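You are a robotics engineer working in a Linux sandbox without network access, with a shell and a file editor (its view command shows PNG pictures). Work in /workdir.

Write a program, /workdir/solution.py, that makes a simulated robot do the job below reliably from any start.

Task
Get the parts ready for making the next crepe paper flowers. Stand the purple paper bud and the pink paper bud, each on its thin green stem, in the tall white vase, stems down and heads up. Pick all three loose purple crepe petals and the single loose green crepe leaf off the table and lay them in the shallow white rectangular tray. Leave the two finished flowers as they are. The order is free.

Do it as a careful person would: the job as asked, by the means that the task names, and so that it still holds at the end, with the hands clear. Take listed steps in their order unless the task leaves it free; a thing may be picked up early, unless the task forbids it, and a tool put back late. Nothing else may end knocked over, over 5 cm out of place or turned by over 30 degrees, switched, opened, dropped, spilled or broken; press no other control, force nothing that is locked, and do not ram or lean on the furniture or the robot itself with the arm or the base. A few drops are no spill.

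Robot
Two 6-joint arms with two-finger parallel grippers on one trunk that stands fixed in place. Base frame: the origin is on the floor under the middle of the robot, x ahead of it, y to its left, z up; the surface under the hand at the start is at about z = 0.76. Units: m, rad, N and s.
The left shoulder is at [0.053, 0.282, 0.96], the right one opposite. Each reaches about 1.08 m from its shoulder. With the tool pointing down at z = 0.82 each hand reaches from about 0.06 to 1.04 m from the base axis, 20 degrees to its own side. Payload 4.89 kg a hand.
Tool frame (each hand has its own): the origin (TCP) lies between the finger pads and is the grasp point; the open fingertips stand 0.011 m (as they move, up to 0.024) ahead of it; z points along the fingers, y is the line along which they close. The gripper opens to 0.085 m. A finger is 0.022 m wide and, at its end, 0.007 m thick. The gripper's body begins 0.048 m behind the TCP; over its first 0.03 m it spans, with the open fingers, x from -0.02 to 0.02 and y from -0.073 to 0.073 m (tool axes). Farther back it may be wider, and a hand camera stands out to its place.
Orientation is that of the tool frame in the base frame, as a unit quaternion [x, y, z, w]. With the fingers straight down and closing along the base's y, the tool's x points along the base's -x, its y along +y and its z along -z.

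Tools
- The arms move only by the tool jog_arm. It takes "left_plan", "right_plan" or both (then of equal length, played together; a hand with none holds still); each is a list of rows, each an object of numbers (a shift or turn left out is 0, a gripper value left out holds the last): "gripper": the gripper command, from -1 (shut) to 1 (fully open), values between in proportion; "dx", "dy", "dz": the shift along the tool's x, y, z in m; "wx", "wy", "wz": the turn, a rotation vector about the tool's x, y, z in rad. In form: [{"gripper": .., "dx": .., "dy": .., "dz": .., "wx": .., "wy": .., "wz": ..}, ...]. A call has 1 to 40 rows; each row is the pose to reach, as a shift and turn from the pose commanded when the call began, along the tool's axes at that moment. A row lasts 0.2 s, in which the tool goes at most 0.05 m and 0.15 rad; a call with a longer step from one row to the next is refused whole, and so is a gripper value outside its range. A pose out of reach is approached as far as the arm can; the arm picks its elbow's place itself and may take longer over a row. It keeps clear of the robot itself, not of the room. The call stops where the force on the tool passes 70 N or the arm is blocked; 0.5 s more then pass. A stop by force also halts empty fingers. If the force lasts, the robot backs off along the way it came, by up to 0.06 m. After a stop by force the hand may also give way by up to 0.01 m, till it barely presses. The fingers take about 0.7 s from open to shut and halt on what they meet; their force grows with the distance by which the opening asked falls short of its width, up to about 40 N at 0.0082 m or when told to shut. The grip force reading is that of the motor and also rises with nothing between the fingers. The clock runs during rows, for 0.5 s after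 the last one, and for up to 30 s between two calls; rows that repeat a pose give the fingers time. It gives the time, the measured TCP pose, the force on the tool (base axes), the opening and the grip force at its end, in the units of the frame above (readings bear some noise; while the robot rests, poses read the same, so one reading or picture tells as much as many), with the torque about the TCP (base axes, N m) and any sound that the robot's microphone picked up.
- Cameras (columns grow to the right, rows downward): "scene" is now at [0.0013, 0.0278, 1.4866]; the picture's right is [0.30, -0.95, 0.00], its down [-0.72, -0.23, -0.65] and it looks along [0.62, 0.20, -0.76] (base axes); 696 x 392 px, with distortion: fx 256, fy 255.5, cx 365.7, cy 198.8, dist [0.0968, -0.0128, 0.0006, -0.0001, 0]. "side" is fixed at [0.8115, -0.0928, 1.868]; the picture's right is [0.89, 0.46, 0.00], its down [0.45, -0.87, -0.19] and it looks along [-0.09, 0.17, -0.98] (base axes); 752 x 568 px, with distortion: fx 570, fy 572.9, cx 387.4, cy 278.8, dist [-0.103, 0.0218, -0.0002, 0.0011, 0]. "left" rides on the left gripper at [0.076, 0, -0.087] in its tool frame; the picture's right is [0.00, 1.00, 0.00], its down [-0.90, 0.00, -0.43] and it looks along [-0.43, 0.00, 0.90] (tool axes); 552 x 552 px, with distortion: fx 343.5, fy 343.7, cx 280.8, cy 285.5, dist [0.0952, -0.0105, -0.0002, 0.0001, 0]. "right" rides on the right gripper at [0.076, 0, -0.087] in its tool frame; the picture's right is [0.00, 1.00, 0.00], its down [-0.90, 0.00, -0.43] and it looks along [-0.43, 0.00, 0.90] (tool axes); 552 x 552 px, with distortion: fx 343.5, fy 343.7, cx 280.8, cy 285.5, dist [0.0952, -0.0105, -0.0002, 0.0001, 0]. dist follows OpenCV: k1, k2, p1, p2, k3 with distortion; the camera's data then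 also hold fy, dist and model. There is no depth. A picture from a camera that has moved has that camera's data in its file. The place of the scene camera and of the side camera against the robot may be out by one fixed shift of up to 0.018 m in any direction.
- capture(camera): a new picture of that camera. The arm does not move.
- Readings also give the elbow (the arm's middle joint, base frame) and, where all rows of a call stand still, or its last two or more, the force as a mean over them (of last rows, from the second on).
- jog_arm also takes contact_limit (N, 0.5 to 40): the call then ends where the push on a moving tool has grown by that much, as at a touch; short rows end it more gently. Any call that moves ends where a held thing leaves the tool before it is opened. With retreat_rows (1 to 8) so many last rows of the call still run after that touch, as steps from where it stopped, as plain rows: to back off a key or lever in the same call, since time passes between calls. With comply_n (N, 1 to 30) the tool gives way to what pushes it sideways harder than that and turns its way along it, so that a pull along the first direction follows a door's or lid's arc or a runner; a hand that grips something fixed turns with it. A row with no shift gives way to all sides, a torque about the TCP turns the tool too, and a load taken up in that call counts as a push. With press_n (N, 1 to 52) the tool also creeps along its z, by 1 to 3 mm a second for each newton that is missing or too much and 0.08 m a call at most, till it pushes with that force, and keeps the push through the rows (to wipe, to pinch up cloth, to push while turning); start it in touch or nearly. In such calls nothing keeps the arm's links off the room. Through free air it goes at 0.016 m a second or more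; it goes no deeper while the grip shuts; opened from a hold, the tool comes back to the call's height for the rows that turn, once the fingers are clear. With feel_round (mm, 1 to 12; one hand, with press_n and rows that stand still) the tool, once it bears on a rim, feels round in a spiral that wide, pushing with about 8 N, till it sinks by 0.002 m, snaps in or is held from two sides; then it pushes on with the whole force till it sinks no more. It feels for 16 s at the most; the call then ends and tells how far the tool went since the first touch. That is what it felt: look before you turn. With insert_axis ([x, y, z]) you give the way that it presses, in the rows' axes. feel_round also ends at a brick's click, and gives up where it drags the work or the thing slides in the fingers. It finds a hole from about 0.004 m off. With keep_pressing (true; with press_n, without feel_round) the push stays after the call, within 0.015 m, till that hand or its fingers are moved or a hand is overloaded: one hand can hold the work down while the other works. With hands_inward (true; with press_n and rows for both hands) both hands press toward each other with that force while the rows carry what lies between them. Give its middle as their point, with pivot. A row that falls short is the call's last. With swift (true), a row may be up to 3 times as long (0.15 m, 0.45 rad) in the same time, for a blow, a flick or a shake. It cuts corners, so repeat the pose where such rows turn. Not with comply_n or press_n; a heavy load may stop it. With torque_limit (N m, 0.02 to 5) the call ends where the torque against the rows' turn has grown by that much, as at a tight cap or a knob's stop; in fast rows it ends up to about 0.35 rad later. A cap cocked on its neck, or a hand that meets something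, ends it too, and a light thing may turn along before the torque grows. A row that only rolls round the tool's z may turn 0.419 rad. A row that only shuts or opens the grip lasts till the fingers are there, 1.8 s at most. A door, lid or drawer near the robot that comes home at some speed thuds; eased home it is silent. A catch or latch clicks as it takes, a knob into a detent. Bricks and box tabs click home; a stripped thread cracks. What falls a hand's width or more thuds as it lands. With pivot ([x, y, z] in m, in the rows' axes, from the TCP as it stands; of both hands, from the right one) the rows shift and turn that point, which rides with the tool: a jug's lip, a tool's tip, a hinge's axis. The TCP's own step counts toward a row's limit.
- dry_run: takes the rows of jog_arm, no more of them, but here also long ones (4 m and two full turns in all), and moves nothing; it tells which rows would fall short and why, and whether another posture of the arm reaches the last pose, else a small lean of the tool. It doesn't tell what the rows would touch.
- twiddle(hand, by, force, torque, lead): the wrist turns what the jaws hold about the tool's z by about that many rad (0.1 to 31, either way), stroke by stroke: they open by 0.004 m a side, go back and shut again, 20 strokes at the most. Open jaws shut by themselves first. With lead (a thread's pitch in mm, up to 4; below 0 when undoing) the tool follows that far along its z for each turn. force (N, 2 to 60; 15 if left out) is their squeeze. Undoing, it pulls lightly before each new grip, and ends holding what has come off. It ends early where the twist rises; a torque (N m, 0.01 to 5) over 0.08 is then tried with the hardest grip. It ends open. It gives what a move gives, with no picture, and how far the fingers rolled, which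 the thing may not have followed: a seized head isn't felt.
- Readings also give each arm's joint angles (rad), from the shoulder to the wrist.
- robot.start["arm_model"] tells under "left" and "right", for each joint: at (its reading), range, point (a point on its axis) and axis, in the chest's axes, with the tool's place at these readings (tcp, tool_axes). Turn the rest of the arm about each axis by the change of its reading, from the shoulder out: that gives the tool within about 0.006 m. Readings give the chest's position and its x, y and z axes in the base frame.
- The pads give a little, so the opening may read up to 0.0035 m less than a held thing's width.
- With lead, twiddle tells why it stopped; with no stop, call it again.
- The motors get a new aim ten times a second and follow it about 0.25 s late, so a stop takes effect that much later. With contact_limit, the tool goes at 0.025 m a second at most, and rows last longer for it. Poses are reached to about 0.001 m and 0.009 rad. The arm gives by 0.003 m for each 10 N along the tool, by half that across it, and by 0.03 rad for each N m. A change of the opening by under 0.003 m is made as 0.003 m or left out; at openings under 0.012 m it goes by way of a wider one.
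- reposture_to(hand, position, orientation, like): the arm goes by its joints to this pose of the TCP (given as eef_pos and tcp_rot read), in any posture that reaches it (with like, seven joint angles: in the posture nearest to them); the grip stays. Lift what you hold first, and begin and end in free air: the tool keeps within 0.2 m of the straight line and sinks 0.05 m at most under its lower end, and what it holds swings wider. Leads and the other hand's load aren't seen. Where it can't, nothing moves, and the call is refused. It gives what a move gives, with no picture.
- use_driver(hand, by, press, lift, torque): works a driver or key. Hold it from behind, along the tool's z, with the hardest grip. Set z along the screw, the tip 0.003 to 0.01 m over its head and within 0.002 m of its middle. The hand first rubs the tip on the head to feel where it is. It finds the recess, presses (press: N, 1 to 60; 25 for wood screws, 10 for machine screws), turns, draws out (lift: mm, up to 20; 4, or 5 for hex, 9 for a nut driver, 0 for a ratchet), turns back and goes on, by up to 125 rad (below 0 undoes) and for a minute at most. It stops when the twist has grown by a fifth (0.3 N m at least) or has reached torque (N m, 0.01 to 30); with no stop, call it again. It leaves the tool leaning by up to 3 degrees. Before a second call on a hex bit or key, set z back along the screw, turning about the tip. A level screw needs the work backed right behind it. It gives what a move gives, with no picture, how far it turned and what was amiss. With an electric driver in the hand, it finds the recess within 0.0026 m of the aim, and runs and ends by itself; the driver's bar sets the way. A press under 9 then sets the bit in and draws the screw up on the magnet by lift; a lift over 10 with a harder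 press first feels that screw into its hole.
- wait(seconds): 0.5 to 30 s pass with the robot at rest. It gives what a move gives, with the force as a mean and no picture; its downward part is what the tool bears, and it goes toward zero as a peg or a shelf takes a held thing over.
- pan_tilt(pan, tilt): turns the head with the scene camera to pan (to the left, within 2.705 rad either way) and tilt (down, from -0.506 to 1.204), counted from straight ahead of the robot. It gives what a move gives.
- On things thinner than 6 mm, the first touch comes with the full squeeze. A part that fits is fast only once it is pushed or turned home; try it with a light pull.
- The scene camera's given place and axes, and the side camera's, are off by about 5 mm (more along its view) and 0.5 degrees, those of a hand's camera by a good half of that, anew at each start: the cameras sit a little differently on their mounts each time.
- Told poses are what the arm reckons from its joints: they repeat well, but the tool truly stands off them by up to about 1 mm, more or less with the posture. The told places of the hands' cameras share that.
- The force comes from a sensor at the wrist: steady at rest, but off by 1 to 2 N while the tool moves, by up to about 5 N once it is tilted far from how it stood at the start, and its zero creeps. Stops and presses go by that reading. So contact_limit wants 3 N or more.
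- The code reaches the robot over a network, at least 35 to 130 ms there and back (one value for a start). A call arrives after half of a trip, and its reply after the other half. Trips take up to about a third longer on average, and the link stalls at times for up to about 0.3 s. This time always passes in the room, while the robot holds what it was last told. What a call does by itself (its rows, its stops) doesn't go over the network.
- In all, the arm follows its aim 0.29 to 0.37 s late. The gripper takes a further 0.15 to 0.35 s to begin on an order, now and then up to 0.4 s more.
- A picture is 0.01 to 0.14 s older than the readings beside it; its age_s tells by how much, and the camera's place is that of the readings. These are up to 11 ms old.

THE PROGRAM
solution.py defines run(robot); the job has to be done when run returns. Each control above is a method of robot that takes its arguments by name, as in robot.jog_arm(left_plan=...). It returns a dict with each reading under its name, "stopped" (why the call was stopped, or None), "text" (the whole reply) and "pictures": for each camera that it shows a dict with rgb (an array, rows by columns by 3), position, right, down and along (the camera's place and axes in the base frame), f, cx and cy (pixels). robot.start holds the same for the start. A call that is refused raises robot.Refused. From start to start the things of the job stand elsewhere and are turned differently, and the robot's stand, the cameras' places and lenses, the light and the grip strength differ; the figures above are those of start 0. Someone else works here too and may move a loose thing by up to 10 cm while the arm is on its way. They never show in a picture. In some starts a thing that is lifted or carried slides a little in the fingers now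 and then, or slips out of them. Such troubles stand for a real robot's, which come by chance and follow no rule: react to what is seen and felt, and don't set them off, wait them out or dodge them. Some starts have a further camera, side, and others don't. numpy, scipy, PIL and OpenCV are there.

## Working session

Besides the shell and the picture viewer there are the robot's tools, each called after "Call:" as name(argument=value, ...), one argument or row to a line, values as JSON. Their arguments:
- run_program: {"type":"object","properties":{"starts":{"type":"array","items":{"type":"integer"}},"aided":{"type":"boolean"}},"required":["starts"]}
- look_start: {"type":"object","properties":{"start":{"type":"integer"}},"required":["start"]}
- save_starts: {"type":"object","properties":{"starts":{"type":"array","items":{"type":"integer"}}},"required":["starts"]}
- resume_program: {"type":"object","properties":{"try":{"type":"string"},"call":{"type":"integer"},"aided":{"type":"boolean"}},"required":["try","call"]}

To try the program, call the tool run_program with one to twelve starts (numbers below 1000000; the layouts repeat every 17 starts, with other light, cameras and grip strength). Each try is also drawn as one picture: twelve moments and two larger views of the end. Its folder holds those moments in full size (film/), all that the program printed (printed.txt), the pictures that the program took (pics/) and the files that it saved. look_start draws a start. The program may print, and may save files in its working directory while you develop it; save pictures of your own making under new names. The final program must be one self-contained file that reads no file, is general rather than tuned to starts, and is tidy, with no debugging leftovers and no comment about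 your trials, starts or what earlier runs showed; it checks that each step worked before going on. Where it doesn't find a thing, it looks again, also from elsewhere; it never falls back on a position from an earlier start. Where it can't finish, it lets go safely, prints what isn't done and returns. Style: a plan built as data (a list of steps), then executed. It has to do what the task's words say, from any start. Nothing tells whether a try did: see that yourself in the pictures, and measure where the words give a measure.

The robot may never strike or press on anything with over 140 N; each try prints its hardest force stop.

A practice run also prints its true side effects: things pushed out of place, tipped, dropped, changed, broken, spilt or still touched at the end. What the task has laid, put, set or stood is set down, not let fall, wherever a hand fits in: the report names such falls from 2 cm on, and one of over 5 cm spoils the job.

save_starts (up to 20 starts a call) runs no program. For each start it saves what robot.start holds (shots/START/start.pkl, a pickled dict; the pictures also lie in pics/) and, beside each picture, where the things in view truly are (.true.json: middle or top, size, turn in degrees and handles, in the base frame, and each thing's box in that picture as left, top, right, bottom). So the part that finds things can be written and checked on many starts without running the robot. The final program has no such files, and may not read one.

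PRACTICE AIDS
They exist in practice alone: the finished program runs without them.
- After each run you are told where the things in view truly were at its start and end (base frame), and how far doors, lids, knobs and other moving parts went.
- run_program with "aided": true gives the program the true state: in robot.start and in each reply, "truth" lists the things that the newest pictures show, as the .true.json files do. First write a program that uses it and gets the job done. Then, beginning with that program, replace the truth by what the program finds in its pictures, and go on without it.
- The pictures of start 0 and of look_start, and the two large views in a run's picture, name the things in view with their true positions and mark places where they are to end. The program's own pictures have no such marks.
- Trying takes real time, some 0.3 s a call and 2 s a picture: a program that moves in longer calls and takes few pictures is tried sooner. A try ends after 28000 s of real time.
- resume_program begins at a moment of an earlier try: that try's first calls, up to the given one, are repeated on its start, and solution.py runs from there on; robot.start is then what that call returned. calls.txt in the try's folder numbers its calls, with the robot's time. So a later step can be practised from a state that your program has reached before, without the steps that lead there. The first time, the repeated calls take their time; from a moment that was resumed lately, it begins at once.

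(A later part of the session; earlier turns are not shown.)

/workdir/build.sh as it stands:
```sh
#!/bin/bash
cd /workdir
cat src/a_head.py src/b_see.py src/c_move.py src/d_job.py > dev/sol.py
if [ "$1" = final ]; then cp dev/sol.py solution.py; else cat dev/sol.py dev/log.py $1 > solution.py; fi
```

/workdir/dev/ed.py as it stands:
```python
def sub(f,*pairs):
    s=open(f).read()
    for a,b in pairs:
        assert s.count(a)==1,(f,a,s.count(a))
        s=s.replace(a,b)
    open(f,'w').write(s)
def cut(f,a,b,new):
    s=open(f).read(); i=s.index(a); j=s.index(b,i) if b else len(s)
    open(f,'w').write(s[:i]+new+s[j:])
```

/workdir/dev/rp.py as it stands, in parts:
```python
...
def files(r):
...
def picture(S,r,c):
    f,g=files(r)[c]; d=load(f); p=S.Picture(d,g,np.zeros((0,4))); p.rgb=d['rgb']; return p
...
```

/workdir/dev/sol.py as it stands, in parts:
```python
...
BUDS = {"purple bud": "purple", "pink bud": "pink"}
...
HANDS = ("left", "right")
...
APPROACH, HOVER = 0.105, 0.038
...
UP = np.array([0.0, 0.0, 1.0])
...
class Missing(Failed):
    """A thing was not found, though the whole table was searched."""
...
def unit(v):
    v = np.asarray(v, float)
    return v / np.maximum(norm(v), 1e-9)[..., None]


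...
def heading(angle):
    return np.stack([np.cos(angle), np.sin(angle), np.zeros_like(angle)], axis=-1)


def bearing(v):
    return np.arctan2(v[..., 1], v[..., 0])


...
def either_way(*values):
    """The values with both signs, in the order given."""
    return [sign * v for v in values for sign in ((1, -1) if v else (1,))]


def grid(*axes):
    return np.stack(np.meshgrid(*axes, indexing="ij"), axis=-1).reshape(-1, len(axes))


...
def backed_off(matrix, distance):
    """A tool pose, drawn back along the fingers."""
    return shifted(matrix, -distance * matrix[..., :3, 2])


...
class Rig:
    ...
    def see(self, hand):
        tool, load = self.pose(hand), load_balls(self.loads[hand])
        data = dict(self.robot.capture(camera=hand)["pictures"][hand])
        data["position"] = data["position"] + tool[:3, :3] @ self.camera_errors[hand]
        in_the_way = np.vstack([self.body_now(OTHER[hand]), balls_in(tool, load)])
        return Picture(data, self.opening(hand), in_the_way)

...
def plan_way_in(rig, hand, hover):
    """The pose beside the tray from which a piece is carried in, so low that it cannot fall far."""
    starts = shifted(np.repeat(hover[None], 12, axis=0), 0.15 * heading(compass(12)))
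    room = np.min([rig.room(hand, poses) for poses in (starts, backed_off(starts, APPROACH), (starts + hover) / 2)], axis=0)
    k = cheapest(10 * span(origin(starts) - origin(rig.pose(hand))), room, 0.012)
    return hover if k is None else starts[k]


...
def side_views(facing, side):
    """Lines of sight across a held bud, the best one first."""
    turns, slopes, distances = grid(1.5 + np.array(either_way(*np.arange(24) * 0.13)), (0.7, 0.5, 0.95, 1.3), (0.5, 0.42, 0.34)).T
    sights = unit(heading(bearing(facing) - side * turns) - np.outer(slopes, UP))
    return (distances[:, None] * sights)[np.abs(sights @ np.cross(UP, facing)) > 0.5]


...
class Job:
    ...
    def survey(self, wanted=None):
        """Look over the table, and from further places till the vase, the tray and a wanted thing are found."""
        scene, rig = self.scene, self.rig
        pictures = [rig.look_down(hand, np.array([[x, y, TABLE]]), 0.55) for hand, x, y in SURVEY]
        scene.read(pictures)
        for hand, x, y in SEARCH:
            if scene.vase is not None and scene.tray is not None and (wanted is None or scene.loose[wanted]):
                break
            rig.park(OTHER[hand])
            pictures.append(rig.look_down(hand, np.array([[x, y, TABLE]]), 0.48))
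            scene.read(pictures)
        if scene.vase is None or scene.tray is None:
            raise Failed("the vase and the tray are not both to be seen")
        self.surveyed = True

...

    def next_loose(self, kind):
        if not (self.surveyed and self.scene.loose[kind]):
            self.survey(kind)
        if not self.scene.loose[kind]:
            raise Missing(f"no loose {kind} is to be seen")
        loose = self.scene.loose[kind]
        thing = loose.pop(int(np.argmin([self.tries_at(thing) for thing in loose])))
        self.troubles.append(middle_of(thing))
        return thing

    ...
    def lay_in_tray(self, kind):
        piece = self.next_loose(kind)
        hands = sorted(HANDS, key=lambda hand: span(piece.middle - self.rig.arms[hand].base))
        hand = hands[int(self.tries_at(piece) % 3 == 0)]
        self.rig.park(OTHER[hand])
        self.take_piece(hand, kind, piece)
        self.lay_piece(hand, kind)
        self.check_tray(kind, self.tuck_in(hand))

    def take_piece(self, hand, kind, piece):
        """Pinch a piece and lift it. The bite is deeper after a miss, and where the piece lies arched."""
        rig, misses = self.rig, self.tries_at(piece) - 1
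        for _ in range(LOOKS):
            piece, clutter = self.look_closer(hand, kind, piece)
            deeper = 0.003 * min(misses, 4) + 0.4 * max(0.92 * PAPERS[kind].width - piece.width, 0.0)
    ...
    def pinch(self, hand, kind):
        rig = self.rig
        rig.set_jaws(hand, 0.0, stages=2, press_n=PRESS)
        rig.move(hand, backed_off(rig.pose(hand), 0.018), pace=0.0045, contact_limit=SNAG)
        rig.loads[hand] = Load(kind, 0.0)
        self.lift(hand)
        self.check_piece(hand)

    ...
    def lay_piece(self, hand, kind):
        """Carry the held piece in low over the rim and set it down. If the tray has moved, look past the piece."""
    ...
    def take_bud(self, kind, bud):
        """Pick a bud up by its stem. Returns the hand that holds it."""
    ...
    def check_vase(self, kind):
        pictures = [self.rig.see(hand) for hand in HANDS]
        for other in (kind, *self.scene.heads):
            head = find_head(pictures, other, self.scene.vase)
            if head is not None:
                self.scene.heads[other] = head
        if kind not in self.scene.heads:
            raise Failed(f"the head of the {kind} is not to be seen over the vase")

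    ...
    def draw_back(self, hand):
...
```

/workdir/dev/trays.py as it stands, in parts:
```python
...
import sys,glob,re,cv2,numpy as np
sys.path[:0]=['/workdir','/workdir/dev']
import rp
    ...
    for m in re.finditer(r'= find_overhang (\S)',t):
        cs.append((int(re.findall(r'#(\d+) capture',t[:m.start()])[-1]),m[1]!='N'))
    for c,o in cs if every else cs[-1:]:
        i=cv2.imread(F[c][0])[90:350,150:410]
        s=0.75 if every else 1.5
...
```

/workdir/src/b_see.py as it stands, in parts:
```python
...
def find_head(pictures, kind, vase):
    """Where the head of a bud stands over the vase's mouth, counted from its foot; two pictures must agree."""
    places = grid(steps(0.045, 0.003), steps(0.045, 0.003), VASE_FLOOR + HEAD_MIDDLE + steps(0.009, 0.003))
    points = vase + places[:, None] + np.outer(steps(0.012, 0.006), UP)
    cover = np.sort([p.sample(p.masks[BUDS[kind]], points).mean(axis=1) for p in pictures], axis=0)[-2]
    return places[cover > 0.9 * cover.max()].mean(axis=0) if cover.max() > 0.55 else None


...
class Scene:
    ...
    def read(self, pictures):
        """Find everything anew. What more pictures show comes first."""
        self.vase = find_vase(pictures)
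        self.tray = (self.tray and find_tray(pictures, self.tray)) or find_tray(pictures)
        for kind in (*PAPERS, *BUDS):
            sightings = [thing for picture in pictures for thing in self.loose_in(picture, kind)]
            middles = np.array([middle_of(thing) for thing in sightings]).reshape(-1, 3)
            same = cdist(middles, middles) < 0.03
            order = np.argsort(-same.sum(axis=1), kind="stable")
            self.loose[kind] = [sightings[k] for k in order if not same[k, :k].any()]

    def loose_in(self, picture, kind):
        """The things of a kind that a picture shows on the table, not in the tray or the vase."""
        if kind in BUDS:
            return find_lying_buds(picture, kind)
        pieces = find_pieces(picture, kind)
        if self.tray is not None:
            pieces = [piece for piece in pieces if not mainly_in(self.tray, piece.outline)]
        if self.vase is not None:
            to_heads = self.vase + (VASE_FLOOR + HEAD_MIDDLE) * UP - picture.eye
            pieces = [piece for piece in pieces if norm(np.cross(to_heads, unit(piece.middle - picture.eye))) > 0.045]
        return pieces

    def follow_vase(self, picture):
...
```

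Call:
run_program(
  starts=[171,174,178,180,181,183,184,185],
  aided=true,
)

```text
start 171: the program ran to its end; ended at 522 s after 307 calls; force stops 0; side effects: none; picture: runs/028_start171/film.png
truly, at the start (base frame, m): paper bud middle [0.884, -0.024, 0.767], turned -88.0 degrees; tall vase middle [0.66, -0.251, 0.855], turned -66.0 degrees; paper bud middle [0.925, -0.019, 0.767], turned -91.0 degrees; crepe petal middle [0.837, -0.364, 0.761], its own corners [[0.824, -0.339, 0.762], [0.818, -0.379, 0.762], [0.853, -0.383, 0.762], [0.855, -0.342, 0.762]], 100% lying open; petal tray middle [0.537, 0.05, 0.771], turned -5.0 degrees; crepe petal middle [0.667, -0.118, 0.761], its own corners [[0.641, -0.13, 0.762], [0.681, -0.139, 0.762], [0.687, -0.103, 0.762], [0.646, -0.098, 0.761]], 100% lying open; crepe petal middle [0.763, 0.006, 0.761], its own corners [[0.741, -0.012, 0.762], [0.781, -0.011, 0.762], [0.778, 0.025, 0.762], [0.738, 0.02, 0.761]], 100% lying open; crepe leaf middle [0.6, -0.4, 0.762], its own corners [[0.557, -0.414, 0.76], [0.631, -0.414, 0.76], [0.63, -0.386, 0.766], [0.556, -0.39, 0.766]], 100% lying open
truly, at the end (base frame, m): paper bud middle [0.66, -0.259, 0.887], turned -48.0 degrees; tall vase middle [0.66, -0.251, 0.855], turned -66.0 degrees; paper bud middle [0.669, -0.242, 0.889], turned 76.0 degrees; crepe petal middle [0.533, 0.038, 0.776], its own corners [[0.526, 0.064, 0.777], [0.514, 0.025, 0.771], [0.545, 0.02, 0.767], [0.549, 0.06, 0.774]], 97% lying open; petal tray middle [0.537, 0.05, 0.771], turned -5.0 degrees; crepe petal middle [0.569, 0.036, 0.772], its own corners [[0.564, 0.063, 0.772], [0.549, 0.026, 0.765], [0.58, 0.017, 0.765], [0.586, 0.057, 0.771]], 92% lying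 open; crepe petal middle [0.499, 0.065, 0.772], its own corners [[0.51, 0.04, 0.768], [0.516, 0.081, 0.767], [0.484, 0.081, 0.766], [0.487, 0.041, 0.768]], 93% lying open; crepe leaf middle [0.552, 0.047, 0.769], its own corners [[0.521, 0.016, 0.764], [0.584, 0.054, 0.77], [0.573, 0.072, 0.776], [0.509, 0.036, 0.771]], 100% lying open
truly, parts that move: glue gun switch turns from -12 (shut) to 12 (open) degrees: -12 at the start, -12 to -12 on the way, -12 at the end; glue gun trigger turns from 0 (shut) to 18 (open) degrees: -0 at the start, -0 to -0 on the way, -0 at the end; wire stand turns from 0 (shut) to 95 (open) degrees: 0.1 at the start, 0.1 to 0.1 on the way, 0.1 at the end; pliers handle turns from 0 (shut) to 24 (open) degrees: 12 at the start, 12 to 12 on the way, 12 at the end; top right bits cabinet drawer slides from 0 (shut) to 94 (open) mm: 0 at the start, 0 to 0 on the way, 0 at the end; second right bits cabinet drawer slides from 0 (shut) to 94 (open) mm: 0 at the start, 0 to 0 on the way, 0 at the end; top third bits cabinet drawer slides from 0 (shut) to 94 (open) mm: 0 at the start, 0 to 0 on the way, 0 at the end; second third bits cabinet drawer slides from 0 (shut) to 94 (open) mm: 0 at the start, 0 to 0 on the way, 0 at the end
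CHAOS drop leaf [ 0.6113 -0.0603  0.8475]
leaf: the right hand did not get to its place (the held thing left the tool)
CHAOS drop purple bud [ 0.8105 -0.0197  0.9787]
purple bud: the right hand did not get to its place (the held thing left the tool)
CHAOS drop purple bud [ 0.5572 -0.1003  1.1887]
purple bud: the right hand did not get to its place (the held thing left the tool)
The petals and the leaf lie in the tray, and both buds stand in the vase.

start 174: the program ran to its end; ended at 519 s after 310 calls; force stops 0; side effects: bud was dropped, not set down; picture: runs/028_start174/film.png
truly, at the start (base frame, m): paper bud middle [0.834, 0.126, 0.767], turned -88.0 degrees; tall vase middle [0.676, -0.106, 0.855], turned -166.0 degrees; paper bud middle [0.875, 0.131, 0.767], turned -91.0 degrees; crepe petal middle [0.787, -0.214, 0.761], its own corners [[0.774, -0.189, 0.762], [0.768, -0.229, 0.762], [0.803, -0.233, 0.762], [0.805, -0.192, 0.762]], 100% lying open; petal tray middle [0.467, 0.1, 0.771], turned -82.0 degrees; crepe petal middle [0.617, 0.032, 0.761], its own corners [[0.591, 0.021, 0.762], [0.631, 0.011, 0.762], [0.637, 0.047, 0.762], [0.596, 0.052, 0.761]], 100% lying open; crepe petal middle [0.713, 0.156, 0.761], its own corners [[0.691, 0.138, 0.762], [0.731, 0.14, 0.762], [0.728, 0.175, 0.762], [0.688, 0.17, 0.761]], 100% lying open; crepe leaf middle [0.55, -0.25, 0.762], its own corners [[0.507, -0.264, 0.76], [0.581, -0.263, 0.76], [0.58, -0.236, 0.766], [0.507, -0.24, 0.766]], 100% lying open
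truly, at the end (base frame, m): paper bud middle [0.688, -0.105, 0.888], turned 71.0 degrees; tall vase middle [0.676, -0.106, 0.855], turned -166.0 degrees; paper bud middle [0.684, -0.113, 0.889], turned -62.0 degrees; crepe petal middle [0.47, 0.056, 0.777], its own corners [[0.491, 0.071, 0.772], [0.451, 0.07, 0.779], [0.454, 0.04, 0.771], [0.493, 0.05, 0.766]], 89% lying open; petal tray middle [0.467, 0.1, 0.771], turned -82.0 degrees; crepe petal middle [0.47, 0.105, 0.78], its own corners [[0.451, 0.087, 0.775], [0.491, 0.095, 0.779], [0.481, 0.126, 0.776], [0.444, 0.109, 0.773]], 95% lying open; crepe petal middle [0.467, 0.14, 0.775], its own corners [[0.448, 0.121, 0.771], [0.488, 0.129, 0.773], [0.478, 0.16, 0.768], [0.441, 0.143, 0.768]], 95% lying open; crepe leaf middle [0.468, 0.108, 0.771], its own corners [[0.454, 0.067, 0.775], [0.493, 0.128, 0.775], [0.473, 0.14, 0.769], [0.439, 0.074, 0.77]], 89% lying open
truly, parts that move: glue gun switch turns from -12 (shut) to 12 (open) degrees: -12 at the start, -12 to -12 on the way, -12 at the end; glue gun trigger turns from 0 (shut) to 18 (open) degrees: -0 at the start, -0 to -0 on the way, -0 at the end; wire stand turns from 0 (shut) to 95 (open) degrees: 0.1 at the start, 0.1 to 0.1 on the way, 0.1 at the end; pliers handle turns from 0 (shut) to 24 (open) degrees: 12 at the start, 12 to 12 on the way, 12 at the end; top right bits cabinet drawer slides from 0 (shut) to 94 (open) mm: 0 at the start, 0 to 0 on the way, 0 at the end; second right bits cabinet drawer slides from 0 (shut) to 94 (open) mm: 0 at the start, 0 to 0 on the way, 0 at the end; third right bits cabinet drawer slides from 0 (shut) to 94 (open) mm: 0 at the start, 0 to 0 on the way, 0 at the end
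CHAOS drop leaf [0.5695 0.0237 0.9313]
leaf: the right hand did not get to its place (the held thing left the tool)
CHAOS drop pink bud [ 0.5831 -0.2075  1.2257]
pink bud: the right hand did not get to its place (the held thing left the tool)
CHAOS drop pink bud [ 0.6306 -0.2167  1.0797]
pink bud: the right hand did not get to its place (the held thing left the tool)
The petals and the leaf lie in the tray, and both buds stand in the vase.

start 178: the program ran to its end; ended at 575 s after 331 calls; force stops 0; side effects: none; picture: runs/028_start178/film.png
truly, at the start (base frame, m): paper bud middle [0.834, 0.126, 0.767], turned -88.0 degrees; tall vase middle [0.673, -0.144, 0.855], turned -45.0 degrees; paper bud middle [0.875, 0.131, 0.767], turned -91.0 degrees; crepe petal middle [0.787, -0.214, 0.761], its own corners [[0.774, -0.189, 0.762], [0.768, -0.229, 0.762], [0.803, -0.233, 0.762], [0.805, -0.192, 0.762]], 100% lying open; petal tray middle [0.555, 0.212, 0.771], turned 25.0 degrees; crepe petal middle [0.617, 0.032, 0.761], its own corners [[0.591, 0.02, 0.762], [0.631, 0.011, 0.762], [0.637, 0.047, 0.762], [0.596, 0.052, 0.761]], 100% lying open; crepe petal middle [0.713, 0.156, 0.761], its own corners [[0.691, 0.138, 0.762], [0.732, 0.139, 0.762], [0.728, 0.175, 0.762], [0.688, 0.17, 0.761]], 100% lying open; crepe leaf middle [0.55, -0.25, 0.762], its own corners [[0.507, -0.264, 0.76], [0.581, -0.264, 0.76], [0.58, -0.236, 0.766], [0.506, -0.24, 0.766]], 100% lying open
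truly, at the end (base frame, m): paper bud middle [0.682, -0.148, 0.888], turned 35.0 degrees; tall vase middle [0.673, -0.144, 0.855], turned -45.0 degrees; paper bud middle [0.677, -0.156, 0.889], turned -21.0 degrees; crepe petal middle [0.597, 0.22, 0.772], its own corners [[0.579, 0.239, 0.773], [0.585, 0.2, 0.767], [0.616, 0.209, 0.765], [0.601, 0.246, 0.771]], 97% lying open; petal tray middle [0.555, 0.212, 0.771], turned 25.0 degrees; crepe petal middle [0.563, 0.203, 0.776], its own corners [[0.538, 0.213, 0.777], [0.56, 0.18, 0.771], [0.584, 0.203, 0.767], [0.555, 0.229, 0.777]], 94% lying open; crepe petal middle [0.512, 0.208, 0.772], its own corners [[0.534, 0.193, 0.77], [0.517, 0.23, 0.765], [0.49, 0.213, 0.765], [0.515, 0.181, 0.77]], 98% lying open; crepe leaf middle [0.568, 0.215, 0.769], its own corners [[0.554, 0.174, 0.764], [0.594, 0.235, 0.771], [0.576, 0.247, 0.776], [0.534, 0.187, 0.771]], 100% lying open
truly, parts that move: glue gun switch turns from -12 (shut) to 12 (open) degrees: -12 at the start, -12 to -12 on the way, -12 at the end; glue gun trigger turns from 0 (shut) to 18 (open) degrees: -0 at the start, -0 to -0 on the way, -0 at the end; wire stand turns from 0 (shut) to 95 (open) degrees: 0.1 at the start, 0.1 to 0.1 on the way, 0.1 at the end; pliers handle turns from 0 (shut) to 24 (open) degrees: 12 at the start, 12 to 12 on the way, 12 at the end; top right bits cabinet drawer slides from 0 (shut) to 94 (open) mm: 0 at the start, 0 to 0 on the way, 0 at the end; second right bits cabinet drawer slides from 0 (shut) to 94 (open) mm: 0 at the start, 0 to 0 on the way, 0 at the end; top third bits cabinet drawer slides from 0 (shut) to 94 (open) mm: 0 at the start, 0 to 0 on the way, 0 at the end; third right bits cabinet drawer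 slides from 0 (shut) to 94 (open) mm: 0 at the start, 0 to 0 on the way, 0 at the end
CHAOS drop leaf [0.5896 0.2649 0.7992]
CHAOS drop purple bud [ 0.6685 -0.132   1.1354]
purple bud: the right hand has no stem between its fingers
purple bud: no loose purple bud is to be seen
CHAOS drop pink bud [0.6719 0.0426 1.1053]
pink bud: the left hand did not get to its place (the held thing left the tool)
purple bud: no loose purple bud is to be seen
purple bud: no loose purple bud is to be seen
Not done: stand in vase: purple bud

start 180: the program ran to its end; ended at 547 s after 322 calls; force stops 0; side effects: none; picture: runs/028_start180/film.png
truly, at the start (base frame, m): paper bud middle [0.834, 0.126, 0.767], turned -88.0 degrees; tall vase middle [0.726, -0.331, 0.855], turned -104.0 degrees; paper bud middle [0.875, 0.131, 0.767], turned -91.0 degrees; crepe petal middle [0.787, -0.214, 0.761], its own corners [[0.774, -0.189, 0.762], [0.768, -0.229, 0.762], [0.803, -0.233, 0.762], [0.805, -0.192, 0.762]], 100% lying open; petal tray middle [0.482, -0.087, 0.771], turned 77.0 degrees; crepe petal middle [0.617, 0.032, 0.761], its own corners [[0.591, 0.02, 0.762], [0.631, 0.011, 0.762], [0.637, 0.047, 0.762], [0.596, 0.052, 0.761]], 100% lying open; crepe petal middle [0.713, 0.156, 0.761], its own corners [[0.691, 0.138, 0.762], [0.732, 0.139, 0.762], [0.728, 0.175, 0.762], [0.688, 0.17, 0.761]], 100% lying open; crepe leaf middle [0.55, -0.25, 0.762], its own corners [[0.507, -0.264, 0.76], [0.581, -0.264, 0.76], [0.58, -0.236, 0.766], [0.506, -0.24, 0.766]], 100% lying open
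truly, at the end (base frame, m): paper bud middle [0.731, -0.33, 0.887], turned 16.0 degrees; tall vase middle [0.726, -0.331, 0.855], turned -104.0 degrees; paper bud middle [0.72, -0.333, 0.89], turned 31.0 degrees; crepe petal middle [0.476, -0.048, 0.772], its own corners [[0.502, -0.04, 0.773], [0.463, -0.032, 0.764], [0.46, -0.063, 0.765], [0.5, -0.061, 0.772]], 92% lying open; petal tray middle [0.482, -0.087, 0.771], turned 77.0 degrees; crepe petal middle [0.488, -0.09, 0.778], its own corners [[0.463, -0.096, 0.768], [0.5, -0.11, 0.779], [0.508, -0.079, 0.777], [0.469, -0.074, 0.767]], 90% lying open; crepe petal middle [0.486, -0.132, 0.776], its own corners [[0.461, -0.139, 0.769], [0.501, -0.148, 0.767], [0.504, -0.117, 0.776], [0.463, -0.118, 0.776]], 93% lying open; crepe leaf middle [0.485, -0.093, 0.77], its own corners [[0.466, -0.132, 0.771], [0.512, -0.076, 0.777], [0.497, -0.061, 0.77], [0.448, -0.116, 0.764]], 100% lying open
truly, parts that move: glue gun switch turns from -12 (shut) to 12 (open) degrees: -12 at the start, -12 to -12 on the way, -12 at the end; glue gun trigger turns from 0 (shut) to 18 (open) degrees: -0 at the start, -0 to -0 on the way, -0 at the end; wire stand turns from 0 (shut) to 95 (open) degrees: 0.1 at the start, 0.1 to 0.1 on the way, 0.1 at the end; pliers handle turns from 0 (shut) to 24 (open) degrees: 12 at the start, 12 to 12 on the way, 12 at the end; top right bits cabinet drawer slides from 0 (shut) to 94 (open) mm: 0 at the start, 0 to 0 on the way, 0 at the end; second right bits cabinet drawer slides from 0 (shut) to 94 (open) mm: 0 at the start, 0 to 0 on the way, 0 at the end; top third bits cabinet drawer slides from 0 (shut) to 94 (open) mm: 0 at the start, 0 to 0 on the way, 0 at the end; third right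 bits cabinet drawer slides from 0 (shut) to 94 (open) mm: 0 at the start, 0 to 0 on the way, 0 at the end
CHAOS drop petal [ 0.4319 -0.1131  0.8001]
CHAOS drop purple bud [0.8345 0.1303 0.8364]
purple bud: the left hand did not get to its place (the held thing left the tool)
CHAOS drop purple bud [ 0.7196 -0.3276  1.0234]
purple bud: the right hand did not get to its place (the held thing left the tool)
purple bud: no loose purple bud is to be seen
purple bud: no loose purple bud is to be seen
purple bud: no loose purple bud is to be seen
Not done: stand in vase: purple bud

start 181: the program ran to its end; ended at 530 s after 310 calls; force stops 0; side effects: bud was dropped, not set down; picture: runs/028_start181/film.png
truly, at the start (base frame, m): paper bud middle [0.884, 0.026, 0.767], turned -88.0 degrees; tall vase middle [0.698, -0.195, 0.855], turned -32.0 degrees; paper bud middle [0.925, 0.031, 0.767], turned -91.0 degrees; crepe petal middle [0.837, -0.314, 0.761], its own corners [[0.824, -0.289, 0.762], [0.818, -0.329, 0.762], [0.853, -0.333, 0.762], [0.855, -0.292, 0.762]], 100% lying open; petal tray middle [0.502, 0.059, 0.771], turned 3.0 degrees; crepe petal middle [0.667, -0.068, 0.761], its own corners [[0.641, -0.079, 0.762], [0.681, -0.089, 0.762], [0.687, -0.053, 0.762], [0.646, -0.048, 0.761]], 100% lying open; crepe petal middle [0.763, 0.056, 0.761], its own corners [[0.741, 0.038, 0.762], [0.781, 0.04, 0.762], [0.778, 0.075, 0.762], [0.738, 0.07, 0.761]], 100% lying open; crepe leaf middle [0.6, -0.35, 0.762], its own corners [[0.557, -0.364, 0.76], [0.631, -0.363, 0.76], [0.63, -0.336, 0.766], [0.557, -0.34, 0.766]], 100% lying open
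truly, at the end (base frame, m): paper bud middle [0.701, -0.2, 0.887], turned -36.0 degrees; tall vase middle [0.698, -0.195, 0.855], turned -32.0 degrees; paper bud middle [0.71, -0.188, 0.89], turned 0.0 degrees; crepe petal middle [0.535, 0.052, 0.775], its own corners [[0.525, 0.076, 0.777], [0.519, 0.037, 0.767], [0.55, 0.037, 0.766], [0.547, 0.076, 0.776]], 92% lying open; petal tray middle [0.501, 0.063, 0.771], turned 4.0 degrees; crepe petal middle [0.497, 0.051, 0.774], its own corners [[0.487, 0.076, 0.774], [0.48, 0.037, 0.765], [0.512, 0.035, 0.767], [0.509, 0.075, 0.776]], 93% lying open; crepe petal middle [0.454, 0.059, 0.775], its own corners [[0.438, 0.039, 0.773], [0.442, 0.079, 0.776], [0.467, 0.072, 0.789], [0.456, 0.033, 0.781]], 75% lying open; crepe leaf middle [0.499, 0.066, 0.769], its own corners [[0.46, 0.048, 0.764], [0.532, 0.062, 0.771], [0.528, 0.081, 0.778], [0.455, 0.071, 0.772]], 100% lying open
truly, parts that move: glue gun switch turns from -12 (shut) to 12 (open) degrees: -12 at the start, -12 to -12 on the way, -12 at the end; glue gun trigger turns from 0 (shut) to 18 (open) degrees: -0 at the start, -0 to -0 on the way, -0 at the end; wire stand turns from 0 (shut) to 95 (open) degrees: 0.1 at the start, 0.1 to 0.1 on the way, 0.1 at the end; pliers handle turns from 0 (shut) to 24 (open) degrees: 12 at the start, 12 to 12 on the way, 12 at the end; top right bits cabinet drawer slides from 0 (shut) to 94 (open) mm: 0 at the start, 0 to 0 on the way, 0 at the end; second right bits cabinet drawer slides from 0 (shut) to 94 (open) mm: 0 at the start, 0 to 0 on the way, 0 at the end; bottom right bits cabinet drawer slides from 0 (shut) to 94 (open) mm: 0 at the start, 0 to 0 on the way, 0 at the end
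CHAOS drop petal [0.5952 0.0162 0.8299]
petal: the petal is not to be seen in the tray
CHAOS drop purple bud [0.753  0.0236 1.0618]
purple bud: the left hand did not get to its place (the held thing left the tool)
CHAOS drop purple bud [ 0.6921 -0.1823  1.156 ]
purple bud: the right hand did not get to its place (the held thing left the tool)
The petals and the leaf lie in the tray, and both buds stand in the vase.

start 183: the program ran to its end; ended at 609 s after 340 calls; force stops 0; side effects: none; picture: runs/028_start183/film.png
truly, at the start (base frame, m): paper bud middle [0.784, 0.026, 0.767], turned -88.0 degrees; tall vase middle [0.425, -0.149, 0.855], turned -15.0 degrees; paper bud middle [0.825, 0.031, 0.767], turned -91.0 degrees; crepe petal middle [0.737, -0.314, 0.761], its own corners [[0.724, -0.289, 0.762], [0.718, -0.329, 0.762], [0.753, -0.333, 0.762], [0.755, -0.292, 0.762]], 100% lying open; petal tray middle [0.486, 0.072, 0.771], turned -113.0 degrees; crepe petal middle [0.567, -0.068, 0.761], its own corners [[0.541, -0.08, 0.762], [0.581, -0.089, 0.762], [0.587, -0.053, 0.762], [0.546, -0.048, 0.761]], 100% lying open; crepe petal middle [0.663, 0.056, 0.761], its own corners [[0.641, 0.038, 0.762], [0.681, 0.039, 0.762], [0.678, 0.075, 0.762], [0.638, 0.07, 0.761]], 100% lying open; crepe leaf middle [0.5, -0.35, 0.762], its own corners [[0.457, -0.364, 0.76], [0.531, -0.364, 0.76], [0.53, -0.336, 0.766], [0.456, -0.34, 0.766]], 100% lying open
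truly, at the end (base frame, m): paper bud middle [0.438, -0.148, 0.888], turned 73.0 degrees; tall vase middle [0.425, -0.149, 0.855], turned -15.0 degrees; paper bud middle [0.424, -0.134, 0.89], turned 130.0 degrees; crepe petal middle [0.483, 0.039, 0.771], its own corners [[0.457, 0.036, 0.769], [0.494, 0.018, 0.766], [0.503, 0.049, 0.766], [0.464, 0.057, 0.769]], 95% lying open; petal tray middle [0.486, 0.072, 0.771], turned -113.0 degrees; crepe petal middle [0.513, 0.115, 0.776], its own corners [[0.489, 0.102, 0.774], [0.53, 0.099, 0.775], [0.529, 0.13, 0.768], [0.488, 0.125, 0.769]], 92% lying open; crepe petal middle [0.484, 0.072, 0.779], its own corners [[0.458, 0.072, 0.778], [0.495, 0.06, 0.766], [0.5, 0.076, 0.766], [0.462, 0.087, 0.779]], 62% lying open; crepe leaf middle [0.482, 0.077, 0.769], its own corners [[0.45, 0.046, 0.764], [0.515, 0.081, 0.768], [0.503, 0.103, 0.773], [0.438, 0.068, 0.77]], 100% lying open
truly, parts that move: glue gun trigger turns from 0 (shut) to 18 (open) degrees: -0 at the start, -0 to -0 on the way, -0 at the end; wire stand turns from 0 (shut) to 95 (open) degrees: 0.1 at the start, 0.1 to 0.1 on the way, 0.1 at the end; glue gun switch turns from -12 (shut) to 12 (open) degrees: -12 at the start, -12 to -12 on the way, -12 at the end; pliers handle turns from 0 (shut) to 24 (open) degrees: 12 at the start, 12 to 12 on the way, 12 at the end; top right bits cabinet drawer slides from 0 (shut) to 94 (open) mm: 0 at the start, 0 to 0 on the way, 0 at the end; top third bits cabinet drawer slides from 0 (shut) to 94 (open) mm: 0 at the start, 0 to 0 on the way, 0 at the end; second right bits cabinet drawer slides from 0 (shut) to 94 (open) mm: 0 at the start, 0 to 0 on the way, 0 at the end; second third bits cabinet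 drawer slides from 0 (shut) to 94 (open) mm: 0 at the start, 0 to 0 on the way, 0 at the end
CHAOS drop petal [0.6105 0.0521 0.836 ]
petal: the left hand did not get to its place (the held thing left the tool)
CHAOS drop purple bud [ 0.4163 -0.1473  1.0667]
purple bud: the right hand did not get to its place (the held thing left the tool)
purple bud: no loose purple bud is to be seen
CHAOS drop pink bud [0.8247 0.0342 0.8366]
pink bud: the left hand did not get to its place (the held thing left the tool)
purple bud: no loose purple bud is to be seen
purple bud: no loose purple bud is to be seen
Not done: stand in vase: purple bud

start 184: the program ran to its end; ended at 594 s after 339 calls; force stops 0; side effects: none; picture: runs/028_start184/film.png
truly, at the start (base frame, m): paper bud middle [0.884, 0.076, 0.767], turned -88.0 degrees; tall vase middle [0.775, 0.021, 0.855], turned 171.0 degrees; paper bud middle [0.925, 0.081, 0.767], turned -91.0 degrees; crepe petal middle [0.837, -0.264, 0.761], its own corners [[0.824, -0.239, 0.762], [0.818, -0.279, 0.762], [0.853, -0.283, 0.762], [0.855, -0.242, 0.762]], 100% lying open; petal tray middle [0.521, -0.122, 0.771], turned -64.0 degrees; crepe petal middle [0.667, -0.018, 0.761], its own corners [[0.641, -0.029, 0.762], [0.681, -0.039, 0.762], [0.687, -0.003, 0.762], [0.646, 0.002, 0.761]], 100% lying open; crepe petal middle [0.763, 0.106, 0.761], its own corners [[0.741, 0.088, 0.762], [0.781, 0.09, 0.762], [0.778, 0.125, 0.762], [0.738, 0.12, 0.761]], 100% lying open; crepe leaf middle [0.6, -0.3, 0.762], its own corners [[0.557, -0.314, 0.76], [0.631, -0.313, 0.76], [0.63, -0.286, 0.766], [0.557, -0.29, 0.766]], 100% lying open
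truly, at the end (base frame, m): paper bud middle [0.78, 0.025, 0.887], turned 13.0 degrees; tall vase middle [0.775, 0.021, 0.855], turned 170.0 degrees; paper bud middle [0.77, 0.03, 0.888], turned 63.0 degrees; crepe petal middle [0.511, -0.121, 0.778], its own corners [[0.533, -0.106, 0.777], [0.493, -0.109, 0.769], [0.499, -0.14, 0.772], [0.537, -0.127, 0.778]], 93% lying open; petal tray middle [0.521, -0.122, 0.771], turned -63.0 degrees; crepe petal middle [0.544, -0.16, 0.774], its own corners [[0.52, -0.173, 0.767], [0.561, -0.174, 0.766], [0.559, -0.142, 0.777], [0.519, -0.148, 0.775]], 93% lying open; crepe petal middle [0.514, -0.087, 0.772], its own corners [[0.498, -0.108, 0.767], [0.537, -0.096, 0.77], [0.523, -0.065, 0.768], [0.488, -0.085, 0.766]], 99% lying open; crepe leaf middle [0.524, -0.117, 0.769], its own corners [[0.481, -0.106, 0.769], [0.545, -0.143, 0.774], [0.557, -0.123, 0.77], [0.494, -0.085, 0.765]], 100% lying open
truly, parts that move: glue gun switch turns from -12 (shut) to 12 (open) degrees: -12 at the start, -12 to -12 on the way, -12 at the end; glue gun trigger turns from 0 (shut) to 18 (open) degrees: -0 at the start, -0 to -0 on the way, -0 at the end; wire stand turns from 0 (shut) to 95 (open) degrees: 0.1 at the start, 0.1 to 0.1 on the way, 0.1 at the end; pliers handle turns from 0 (shut) to 24 (open) degrees: 12 at the start, 12 to 12 on the way, 12 at the end; top right bits cabinet drawer slides from 0 (shut) to 94 (open) mm: 0 at the start, 0 to 0 on the way, 0 at the end; second third bits cabinet drawer slides from 0 (shut) to 94 (open) mm: 0 at the start, 0 to 0 on the way, 0 at the end; second right bits cabinet drawer slides from 0 (shut) to 94 (open) mm: 0 at the start, 0 to 0 on the way, 0 at the end; top third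 bits cabinet drawer slides from 0 (shut) to 94 (open) mm: 0 at the start, 0 to 0 on the way, 0 at the end
CHAOS drop leaf [ 0.6514 -0.2816  0.8803]
leaf: the right hand did not get to its place (the held thing left the tool)
CHAOS drop purple bud [0.769  0.0199 1.002 ]
purple bud: the right hand has no stem between its fingers
purple bud: no loose purple bud is to be seen
purple bud: no loose purple bud is to be seen
purple bud: no loose purple bud is to be seen
Not done: stand in vase: purple bud

start 185: the program ran to its end; ended at 409 s after 248 calls; force stops 0; side effects: none; picture: runs/028_start185/film.png
truly, at the start (base frame, m): paper bud middle [0.884, 0.026, 0.767], turned -88.0 degrees; tall vase middle [0.801, -0.055, 0.855], turned -179.0 degrees; paper bud middle [0.925, 0.031, 0.767], turned -91.0 degrees; crepe petal middle [0.837, -0.314, 0.761], its own corners [[0.824, -0.289, 0.762], [0.818, -0.329, 0.762], [0.853, -0.333, 0.762], [0.855, -0.292, 0.762]], 100% lying open; petal tray middle [0.546, 0.106, 0.771], turned -167.0 degrees; crepe petal middle [0.667, -0.068, 0.761], its own corners [[0.641, -0.08, 0.762], [0.681, -0.089, 0.762], [0.687, -0.053, 0.762], [0.646, -0.048, 0.761]], 100% lying open; crepe petal middle [0.763, 0.056, 0.761], its own corners [[0.741, 0.038, 0.762], [0.781, 0.039, 0.762], [0.778, 0.075, 0.762], [0.738, 0.07, 0.761]], 100% lying open; crepe leaf middle [0.6, -0.35, 0.762], its own corners [[0.557, -0.364, 0.76], [0.631, -0.364, 0.76], [0.63, -0.336, 0.766], [0.556, -0.34, 0.766]], 100% lying open
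truly, at the end (base frame, m): paper bud middle [0.808, -0.051, 0.887], turned 76.0 degrees; tall vase middle [0.801, -0.055, 0.855], turned -179.0 degrees; paper bud middle [0.808, -0.059, 0.887], turned 12.0 degrees; crepe petal middle [0.585, 0.106, 0.771], its own corners [[0.568, 0.126, 0.768], [0.574, 0.086, 0.766], [0.605, 0.095, 0.766], [0.59, 0.132, 0.768]], 99% lying open; petal tray middle [0.546, 0.106, 0.771], turned -167.0 degrees; crepe petal middle [0.542, 0.1, 0.772], its own corners [[0.534, 0.125, 0.773], [0.524, 0.086, 0.765], [0.556, 0.082, 0.765], [0.556, 0.122, 0.771]], 94% lying open; crepe petal middle [0.498, 0.107, 0.774], its own corners [[0.505, 0.083, 0.768], [0.517, 0.121, 0.774], [0.486, 0.127, 0.77], [0.483, 0.087, 0.766]], 91% lying open; crepe leaf middle [0.534, 0.111, 0.77], its own corners [[0.519, 0.07, 0.765], [0.561, 0.13, 0.772], [0.541, 0.143, 0.775], [0.499, 0.083, 0.769]], 100% lying open
truly, parts that move: glue gun switch turns from -12 (shut) to 12 (open) degrees: -12 at the start, -12 to -12 on the way, -12 at the end; glue gun trigger turns from 0 (shut) to 18 (open) degrees: -0 at the start, -0 to -0 on the way, -0 at the end; wire stand turns from 0 (shut) to 95 (open) degrees: 0.1 at the start, 0.1 to 0.1 on the way, 0.1 at the end; pliers handle turns from 0 (shut) to 24 (open) degrees: 12 at the start, 12 to 12 on the way, 12 at the end; second third bits cabinet drawer slides from 0 (shut) to 94 (open) mm: 0 at the start, 0 to 0 on the way, 0 at the end; top right bits cabinet drawer slides from 0 (shut) to 94 (open) mm: 0 at the start, 0 to 0 on the way, 0 at the end; top third bits cabinet drawer slides from 0 (shut) to 94 (open) mm: 0 at the start, 0 to 0 on the way, 0 at the end; second right bits cabinet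 drawer slides from 0 (shut) to 94 (open) mm: 0 at the start, 0 to 0 on the way, 0 at the end
CHAOS drop purple bud [0.8747 0.0319 0.8891]
purple bud: the left hand did not get to its place (the held thing left the tool)
The petals and the leaf lie in the tray, and both buds stand in the vase.
```

```bash
cd /workdir; python - <<'E'
import sys; sys.path.insert(0,'/workdir/dev')
from ed import *
sub('dev/t_heads.py',("t[:m.start()]); v=np.array","t[:m.start()])\n        if not v: continue\n        v=np.array"))
E
python -W ignore dev/t_heads.py 024 025 028
```

```text
024_start177  s:0.30L/0.50L s:0.30L/0.50L s:0.30L/0.50L c:1.00/0.30 s:1.00/0.50L c:1.00/1.00 s:1.00/1.00
024_start194  s:0.40L/0.50L s:0.35L/0.50L c:1.00/0.26 c:1.00/1.00 s:1.00/1.00
024_start200  s:0.00L/0.00L s:0.00L/0.00L c:1.00/0.00L
024_start201  s:0.50L/0.50L s:0.50L/0.50L c:1.00/0.50L c:1.00/1.00 s:1.00/1.00
024_start202  s:0.36L/0.25L s:0.33L/0.30L c:1.00/0.50L c:1.00/0.82 s:0.50/1.00
024_start203  s:0.00L/0.00L s:0.00L/0.00L s:0.00L/0.00L c:1.00/0.50 c:1.00/1.00 s:1.00/1.00
024_start204  s:0.00L/0.00L s:0.00L/0.00L c:1.00/0.00L c:0.87/1.00 s:0.50/0.00
024_start205  s:0.50L/0.00L s:0.40L/0.00L c:1.00/0.37 c:0.89/1.00 s:1.00/1.00
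024_start206  s:0.15L/0.00L s:0.27L/0.07L c:1.00/0.50 c:0.50/1.00 s:1.00/1.00
024_start211  s:0.40L/0.50L s:0.37L/0.50L c:1.00/0.20 c:1.00/0.81 s:1.00/1.00
025_start217  s:0.00L/0.00L s:0.00L/0.00L c:1.00/0.00L c:1.00/1.00 s:0.50/0.50
025_start220  s:0.00L/0.00L s:0.00L/0.00L s:0.00L/0.00L s:0.00L/0.00L s:0.00L/0.00L c:1.00/0.50 c:1.00/1.00 s:1.00/1.00
025_start222  s:0.50L/0.00L s:0.50L/0.00L s:0.50L/0.00L s:0.00L/0.00L c:1.00/0.30 s:1.00/0.00L c:1.00/1.00 s:1.00/0.50
025_start224  s:0.50L/0.50L s:0.46L/0.50L c:1.00/0.50L c:1.00/1.00 s:0.90/0.73
025_start226  s:0.00L/0.50L s:0.00L/0.00L s:0.00L/0.50L c:1.00/0.50 c:1.00/1.00 s:0.00/0.50
025_start229  s:0.21L/0.40L s:0.18L/0.34L c:1.00/0.40 c:1.00/1.00 s:1.00/1.00
025_start231  s:0.00L/0.50L s:0.00L/0.50L s:0.00L/0.50L c:1.00/0.00L c:1.00/1.00 s:1.00/1.00
025_start233  s:0.50L/0.00L s:0.50L/0.00L c:1.00/0.50L c:1.00/1.00 s:1.00/1.00
028_start171  s:0.40L/0.00L s:0.41L/0.00L s:0.40L/0.00L s:0.00L/0.00L s:0.00L/0.00L c:1.00/0.30 c:1.00/1.00 s:1.00/1.00
028_start174  s:0.40L/0.50L s:0.40L/0.88L s:0.43L/0.50L c:1.00/0.50L s:0.00/0.73L s:0.00/0.70L c:1.00/1.00 s:0.00/1.00
028_start178  s:0.24L/0.40L s:0.26L/0.36L s:1.00/0.40L s:1.00/0.00L c:1.00/1.00 s:1.00/1.00 s:1.00/1.00 s:1.00/1.00 s:1.00/1.00 s:1.00/1.00
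028_start180  s:0.07L/0.50L s:0.00L/0.50L s:0.05L/0.50L s:1.00/0.50L c:1.00/1.00 s:1.00/1.00 s:1.00/1.00 s:1.00/1.00 s:1.00/1.00 s:1.00/1.00
028_start181  s:0.50L/0.40L s:0.50L/0.40L s:0.50L/0.40L s:0.50L/0.40L s:0.40L/0.40L c:1.00/0.20 c:1.00/1.00 s:1.00/1.00
028_start183  s:0.00L/0.00L s:0.00L/0.00L s:0.00L/0.00L s:0.50/0.00L s:0.50/0.00L c:1.00/1.00 s:0.50/0.50 s:0.50/0.50 s:0.50/0.50 s:0.50/0.50 s:0.50/0.50
028_start184  s:0.50L/0.50L s:0.50L/0.50L s:0.50L/0.50L s:1.00/0.50L c:0.90/1.00 s:0.99/1.00 s:1.00/1.00 s:1.00/1.00 s:1.00/1.00 s:1.00/1.00
028_start185  s:0.36L/0.37L s:0.41L/0.39L s:0.00/0.31L c:1.00/0.50L c:1.00/1.00 s:0.50/1.00
```

```bash
cd /workdir; cat > /tmp/a.py <<'E'
exec(open('/workdir/dev/t_heads.py').read().split('for d in')[0])
for d in sorted(glob.glob('/workdir/runs/028*')):
    t=open(d+'/log.txt').read(); F=rp.files(d)
    for m in list(re.finditer(r'>> survey.*?(?=>> )',t,re.S)):
        cs=[int(c) for c in re.findall(r'#(\d+) capture',m[0])]
        if len(cs)<5: continue
        v=np.array(re.findall(r'find_vase \[([^\]]*)\]',m[0])[-1].split(),float); P=[rp.picture(S,d,c) for c in cs]
        print(d[14:],v,[ '/'.join('%.2f'%S.fh(P[:n],k,v)[0] for k in S.BUDS) for n in range(4,len(P)+1)])
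E
python -W ignore /tmp/a.py
```

```text
028_start178 [ 0.672 -0.143  0.76 ] ['1.00/0.38', '1.00/0.32', '1.00/0.32', '1.00/0.32', '1.00/0.32', '1.00/0.32', '1.00/0.32']
028_start178 [ 0.672 -0.144  0.76 ] ['1.00/1.00', '1.00/1.00', '1.00/1.00', '1.00/1.00', '1.00/1.00', '1.00/1.00', '1.00/1.00']
028_start178 [ 0.672 -0.144  0.76 ] ['1.00/1.00', '1.00/1.00', '1.00/1.00', '1.00/1.00', '1.00/1.00', '1.00/1.00', '1.00/1.00']
028_start180 [ 0.725 -0.332  0.76 ] ['1.00/0.50', '1.00/0.38', '1.00/0.38', '1.00/0.38', '1.00/0.38', '1.00/0.38', '1.00/0.49']
028_start180 [ 0.725 -0.332  0.76 ] ['1.00/1.00', '1.00/1.00', '1.00/1.00', '1.00/1.00', '1.00/1.00', '1.00/1.00', '1.00/1.00']
028_start180 [ 0.725 -0.332  0.76 ] ['1.00/1.00', '1.00/1.00', '1.00/1.00', '1.00/1.00', '1.00/1.00', '1.00/1.00', '1.00/1.00']
028_start183 [ 0.424 -0.149  0.76 ] ['0.50/0.00', '0.50/0.00', '0.50/0.00', '0.50/0.00', '1.00/0.00', '1.00/0.00', '1.00/0.00']
028_start183 [ 0.424 -0.149  0.76 ] ['0.50/0.50', '0.50/0.50', '0.50/0.50', '0.50/0.50', '1.00/1.00', '1.00/1.00', '1.00/1.00']
028_start183 [ 0.424 -0.149  0.76 ] ['0.50/0.50', '0.50/0.50', '0.50/0.50', '0.50/0.50', '1.00/1.00', '1.00/1.00', '1.00/1.00']
028_start184 [0.776 0.024 0.76 ] ['1.00/0.50', '1.00/0.42', '1.00/0.29', '1.00/0.29', '1.00/0.29', '1.00/0.27', '1.00/0.27']
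028_start184 [0.776 0.023 0.76 ] ['1.00/1.00', '1.00/1.00', '1.00/1.00', '1.00/1.00', '1.00/1.00', '1.00/1.00', '1.00/1.00']
028_start184 [0.777 0.023 0.76 ] ['1.00/1.00', '1.00/1.00', '1.00/1.00', '1.00/1.00', '1.00/1.00', '1.00/1.00', '1.00/1.00']
028_start185 [ 0.803 -0.053  0.76 ] ['0.00/0.40', '0.00/0.27', '0.00/0.25']
```

```bash
cd /workdir; cat > /tmp/e.py <<'E'
import sys; sys.path.insert(0,'/workdir/dev')
from ed import *
sub('src/b_see.py',("if cover.max() > 0.72 else","if cover.max() > 0.78 else"),
("""            self.loose[kind] = [sightings[k] for k in order if not same[k, :k].any()]
""","""            self.loose[kind] = [sightings[k] for k in order if not same[k, :k].any()]
        self.heads = {kind: head for kind, head in self.heads.items() if not self.loose[kind]}
        if self.vase is not None:
            self.read_heads(pictures, [kind for kind in BUDS if not self.loose[kind]])

    def read_heads(self, pictures, kinds):
        for kind in kinds:
            head = find_head(pictures, kind, self.vase)
            if head is not None:
                self.heads[kind] = head

    def shows(self, kind):
        return kind in self.heads or bool(self.loose[kind])
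"""))
sub('src/d_job.py',("(wanted is None or scene.loose[wanted]):","(wanted is None or scene.shows(wanted)):"),
("""    def next_loose(self, kind):
        if not (self.surveyed and self.scene.loose[kind]):
            self.survey(kind)
        if not self.scene.loose[kind]:
            raise Missing(f"no loose {kind} is to be seen")
        loose = self.scene.loose[kind]
""","""    def look_for(self, kind):
        if not (self.surveyed and self.scene.shows(kind)):
            self.survey(kind)
        if not self.scene.shows(kind):
            raise Missing(f"no loose {kind} is to be seen")

    def next_loose(self, kind):
        loose = self.scene.loose[kind]
"""),
("""        piece = self.next_loose(kind)
""","""        self.look_for(kind)
        piece = self.next_loose(kind)
"""),
("""        self.lay_piece(hand, kind)
""","""        try:
            self.lay_piece(hand, kind)
        except Failed as trouble:
            self.draw_back(hand)
            if self.rig.loads[hand]:
                raise
            print(f"{kind}: {trouble}")
"""),
("""        rig = self.rig
        hand = self.take_bud(kind, self.next_loose(kind))
""","""        rig = self.rig
        self.look_for(kind)
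        if kind in self.scene.heads:
            return
        hand = self.take_bud(kind, self.next_loose(kind))
"""),
("""        pictures = [self.rig.see(hand) for hand in HANDS]
        for other in (kind, *self.scene.heads):
            head = find_head(pictures, other, self.scene.vase)
            if head is not None:
                self.scene.heads[other] = head
""","""        self.scene.read_heads([self.rig.see(hand) for hand in HANDS], [kind, *self.scene.heads])
"""),
("""    room = np.min([rig.room(hand, poses) for poses in (starts, backed_off(starts, APPROACH), (starts + hover) / 2)], axis=0)
""","""    on_the_way = (backed_off(starts, APPROACH), starts, (starts + hover) / 2)
    room = np.min([rig.room(hand, poses) for poses in on_the_way], axis=0)
"""),
("""    turns, slopes, distances = grid(1.5 + np.array(either_way(*np.arange(24) * 0.13)), (0.7, 0.5, 0.95, 1.3), (0.5, 0.42, 0.34)).T
    sights = unit(heading(bearing(facing) - side * turns) - np.outer(slopes, UP))
""","""    turns, slopes, distances = grid(either_way(*np.arange(24) * 0.13), (0.7, 0.5, 0.95, 1.3), (0.5, 0.42, 0.34)).T
    sights = unit(heading(bearing(facing) - side * (1.5 + turns)) - np.outer(slopes, UP))
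"""))
E
python /tmp/e.py; ./build.sh; awk 'length>120{print FILENAME": "FNR": "length}' src/*.py; python -m pyflakes dev/sol.py 2>&1 | head; python - <<'E'
import re,ast
t=open('/workdir/dev/sol.py').read()
names=set()
for n in ast.walk(ast.parse(t)):
    if isinstance(n,(ast.FunctionDef,ast.ClassDef)): names.add(n.name)
    if isinstance(n,ast.Name) and isinstance(n.ctx,ast.Store): names.add(n.id)
    if isinstance(n,ast.arg): names.add(n.arg)
print([n for n in names if len(re.findall(r'\b'+n+r'\b',t))<2])
E
```

```text
python3.13: No module named pyflakes
['run']
```

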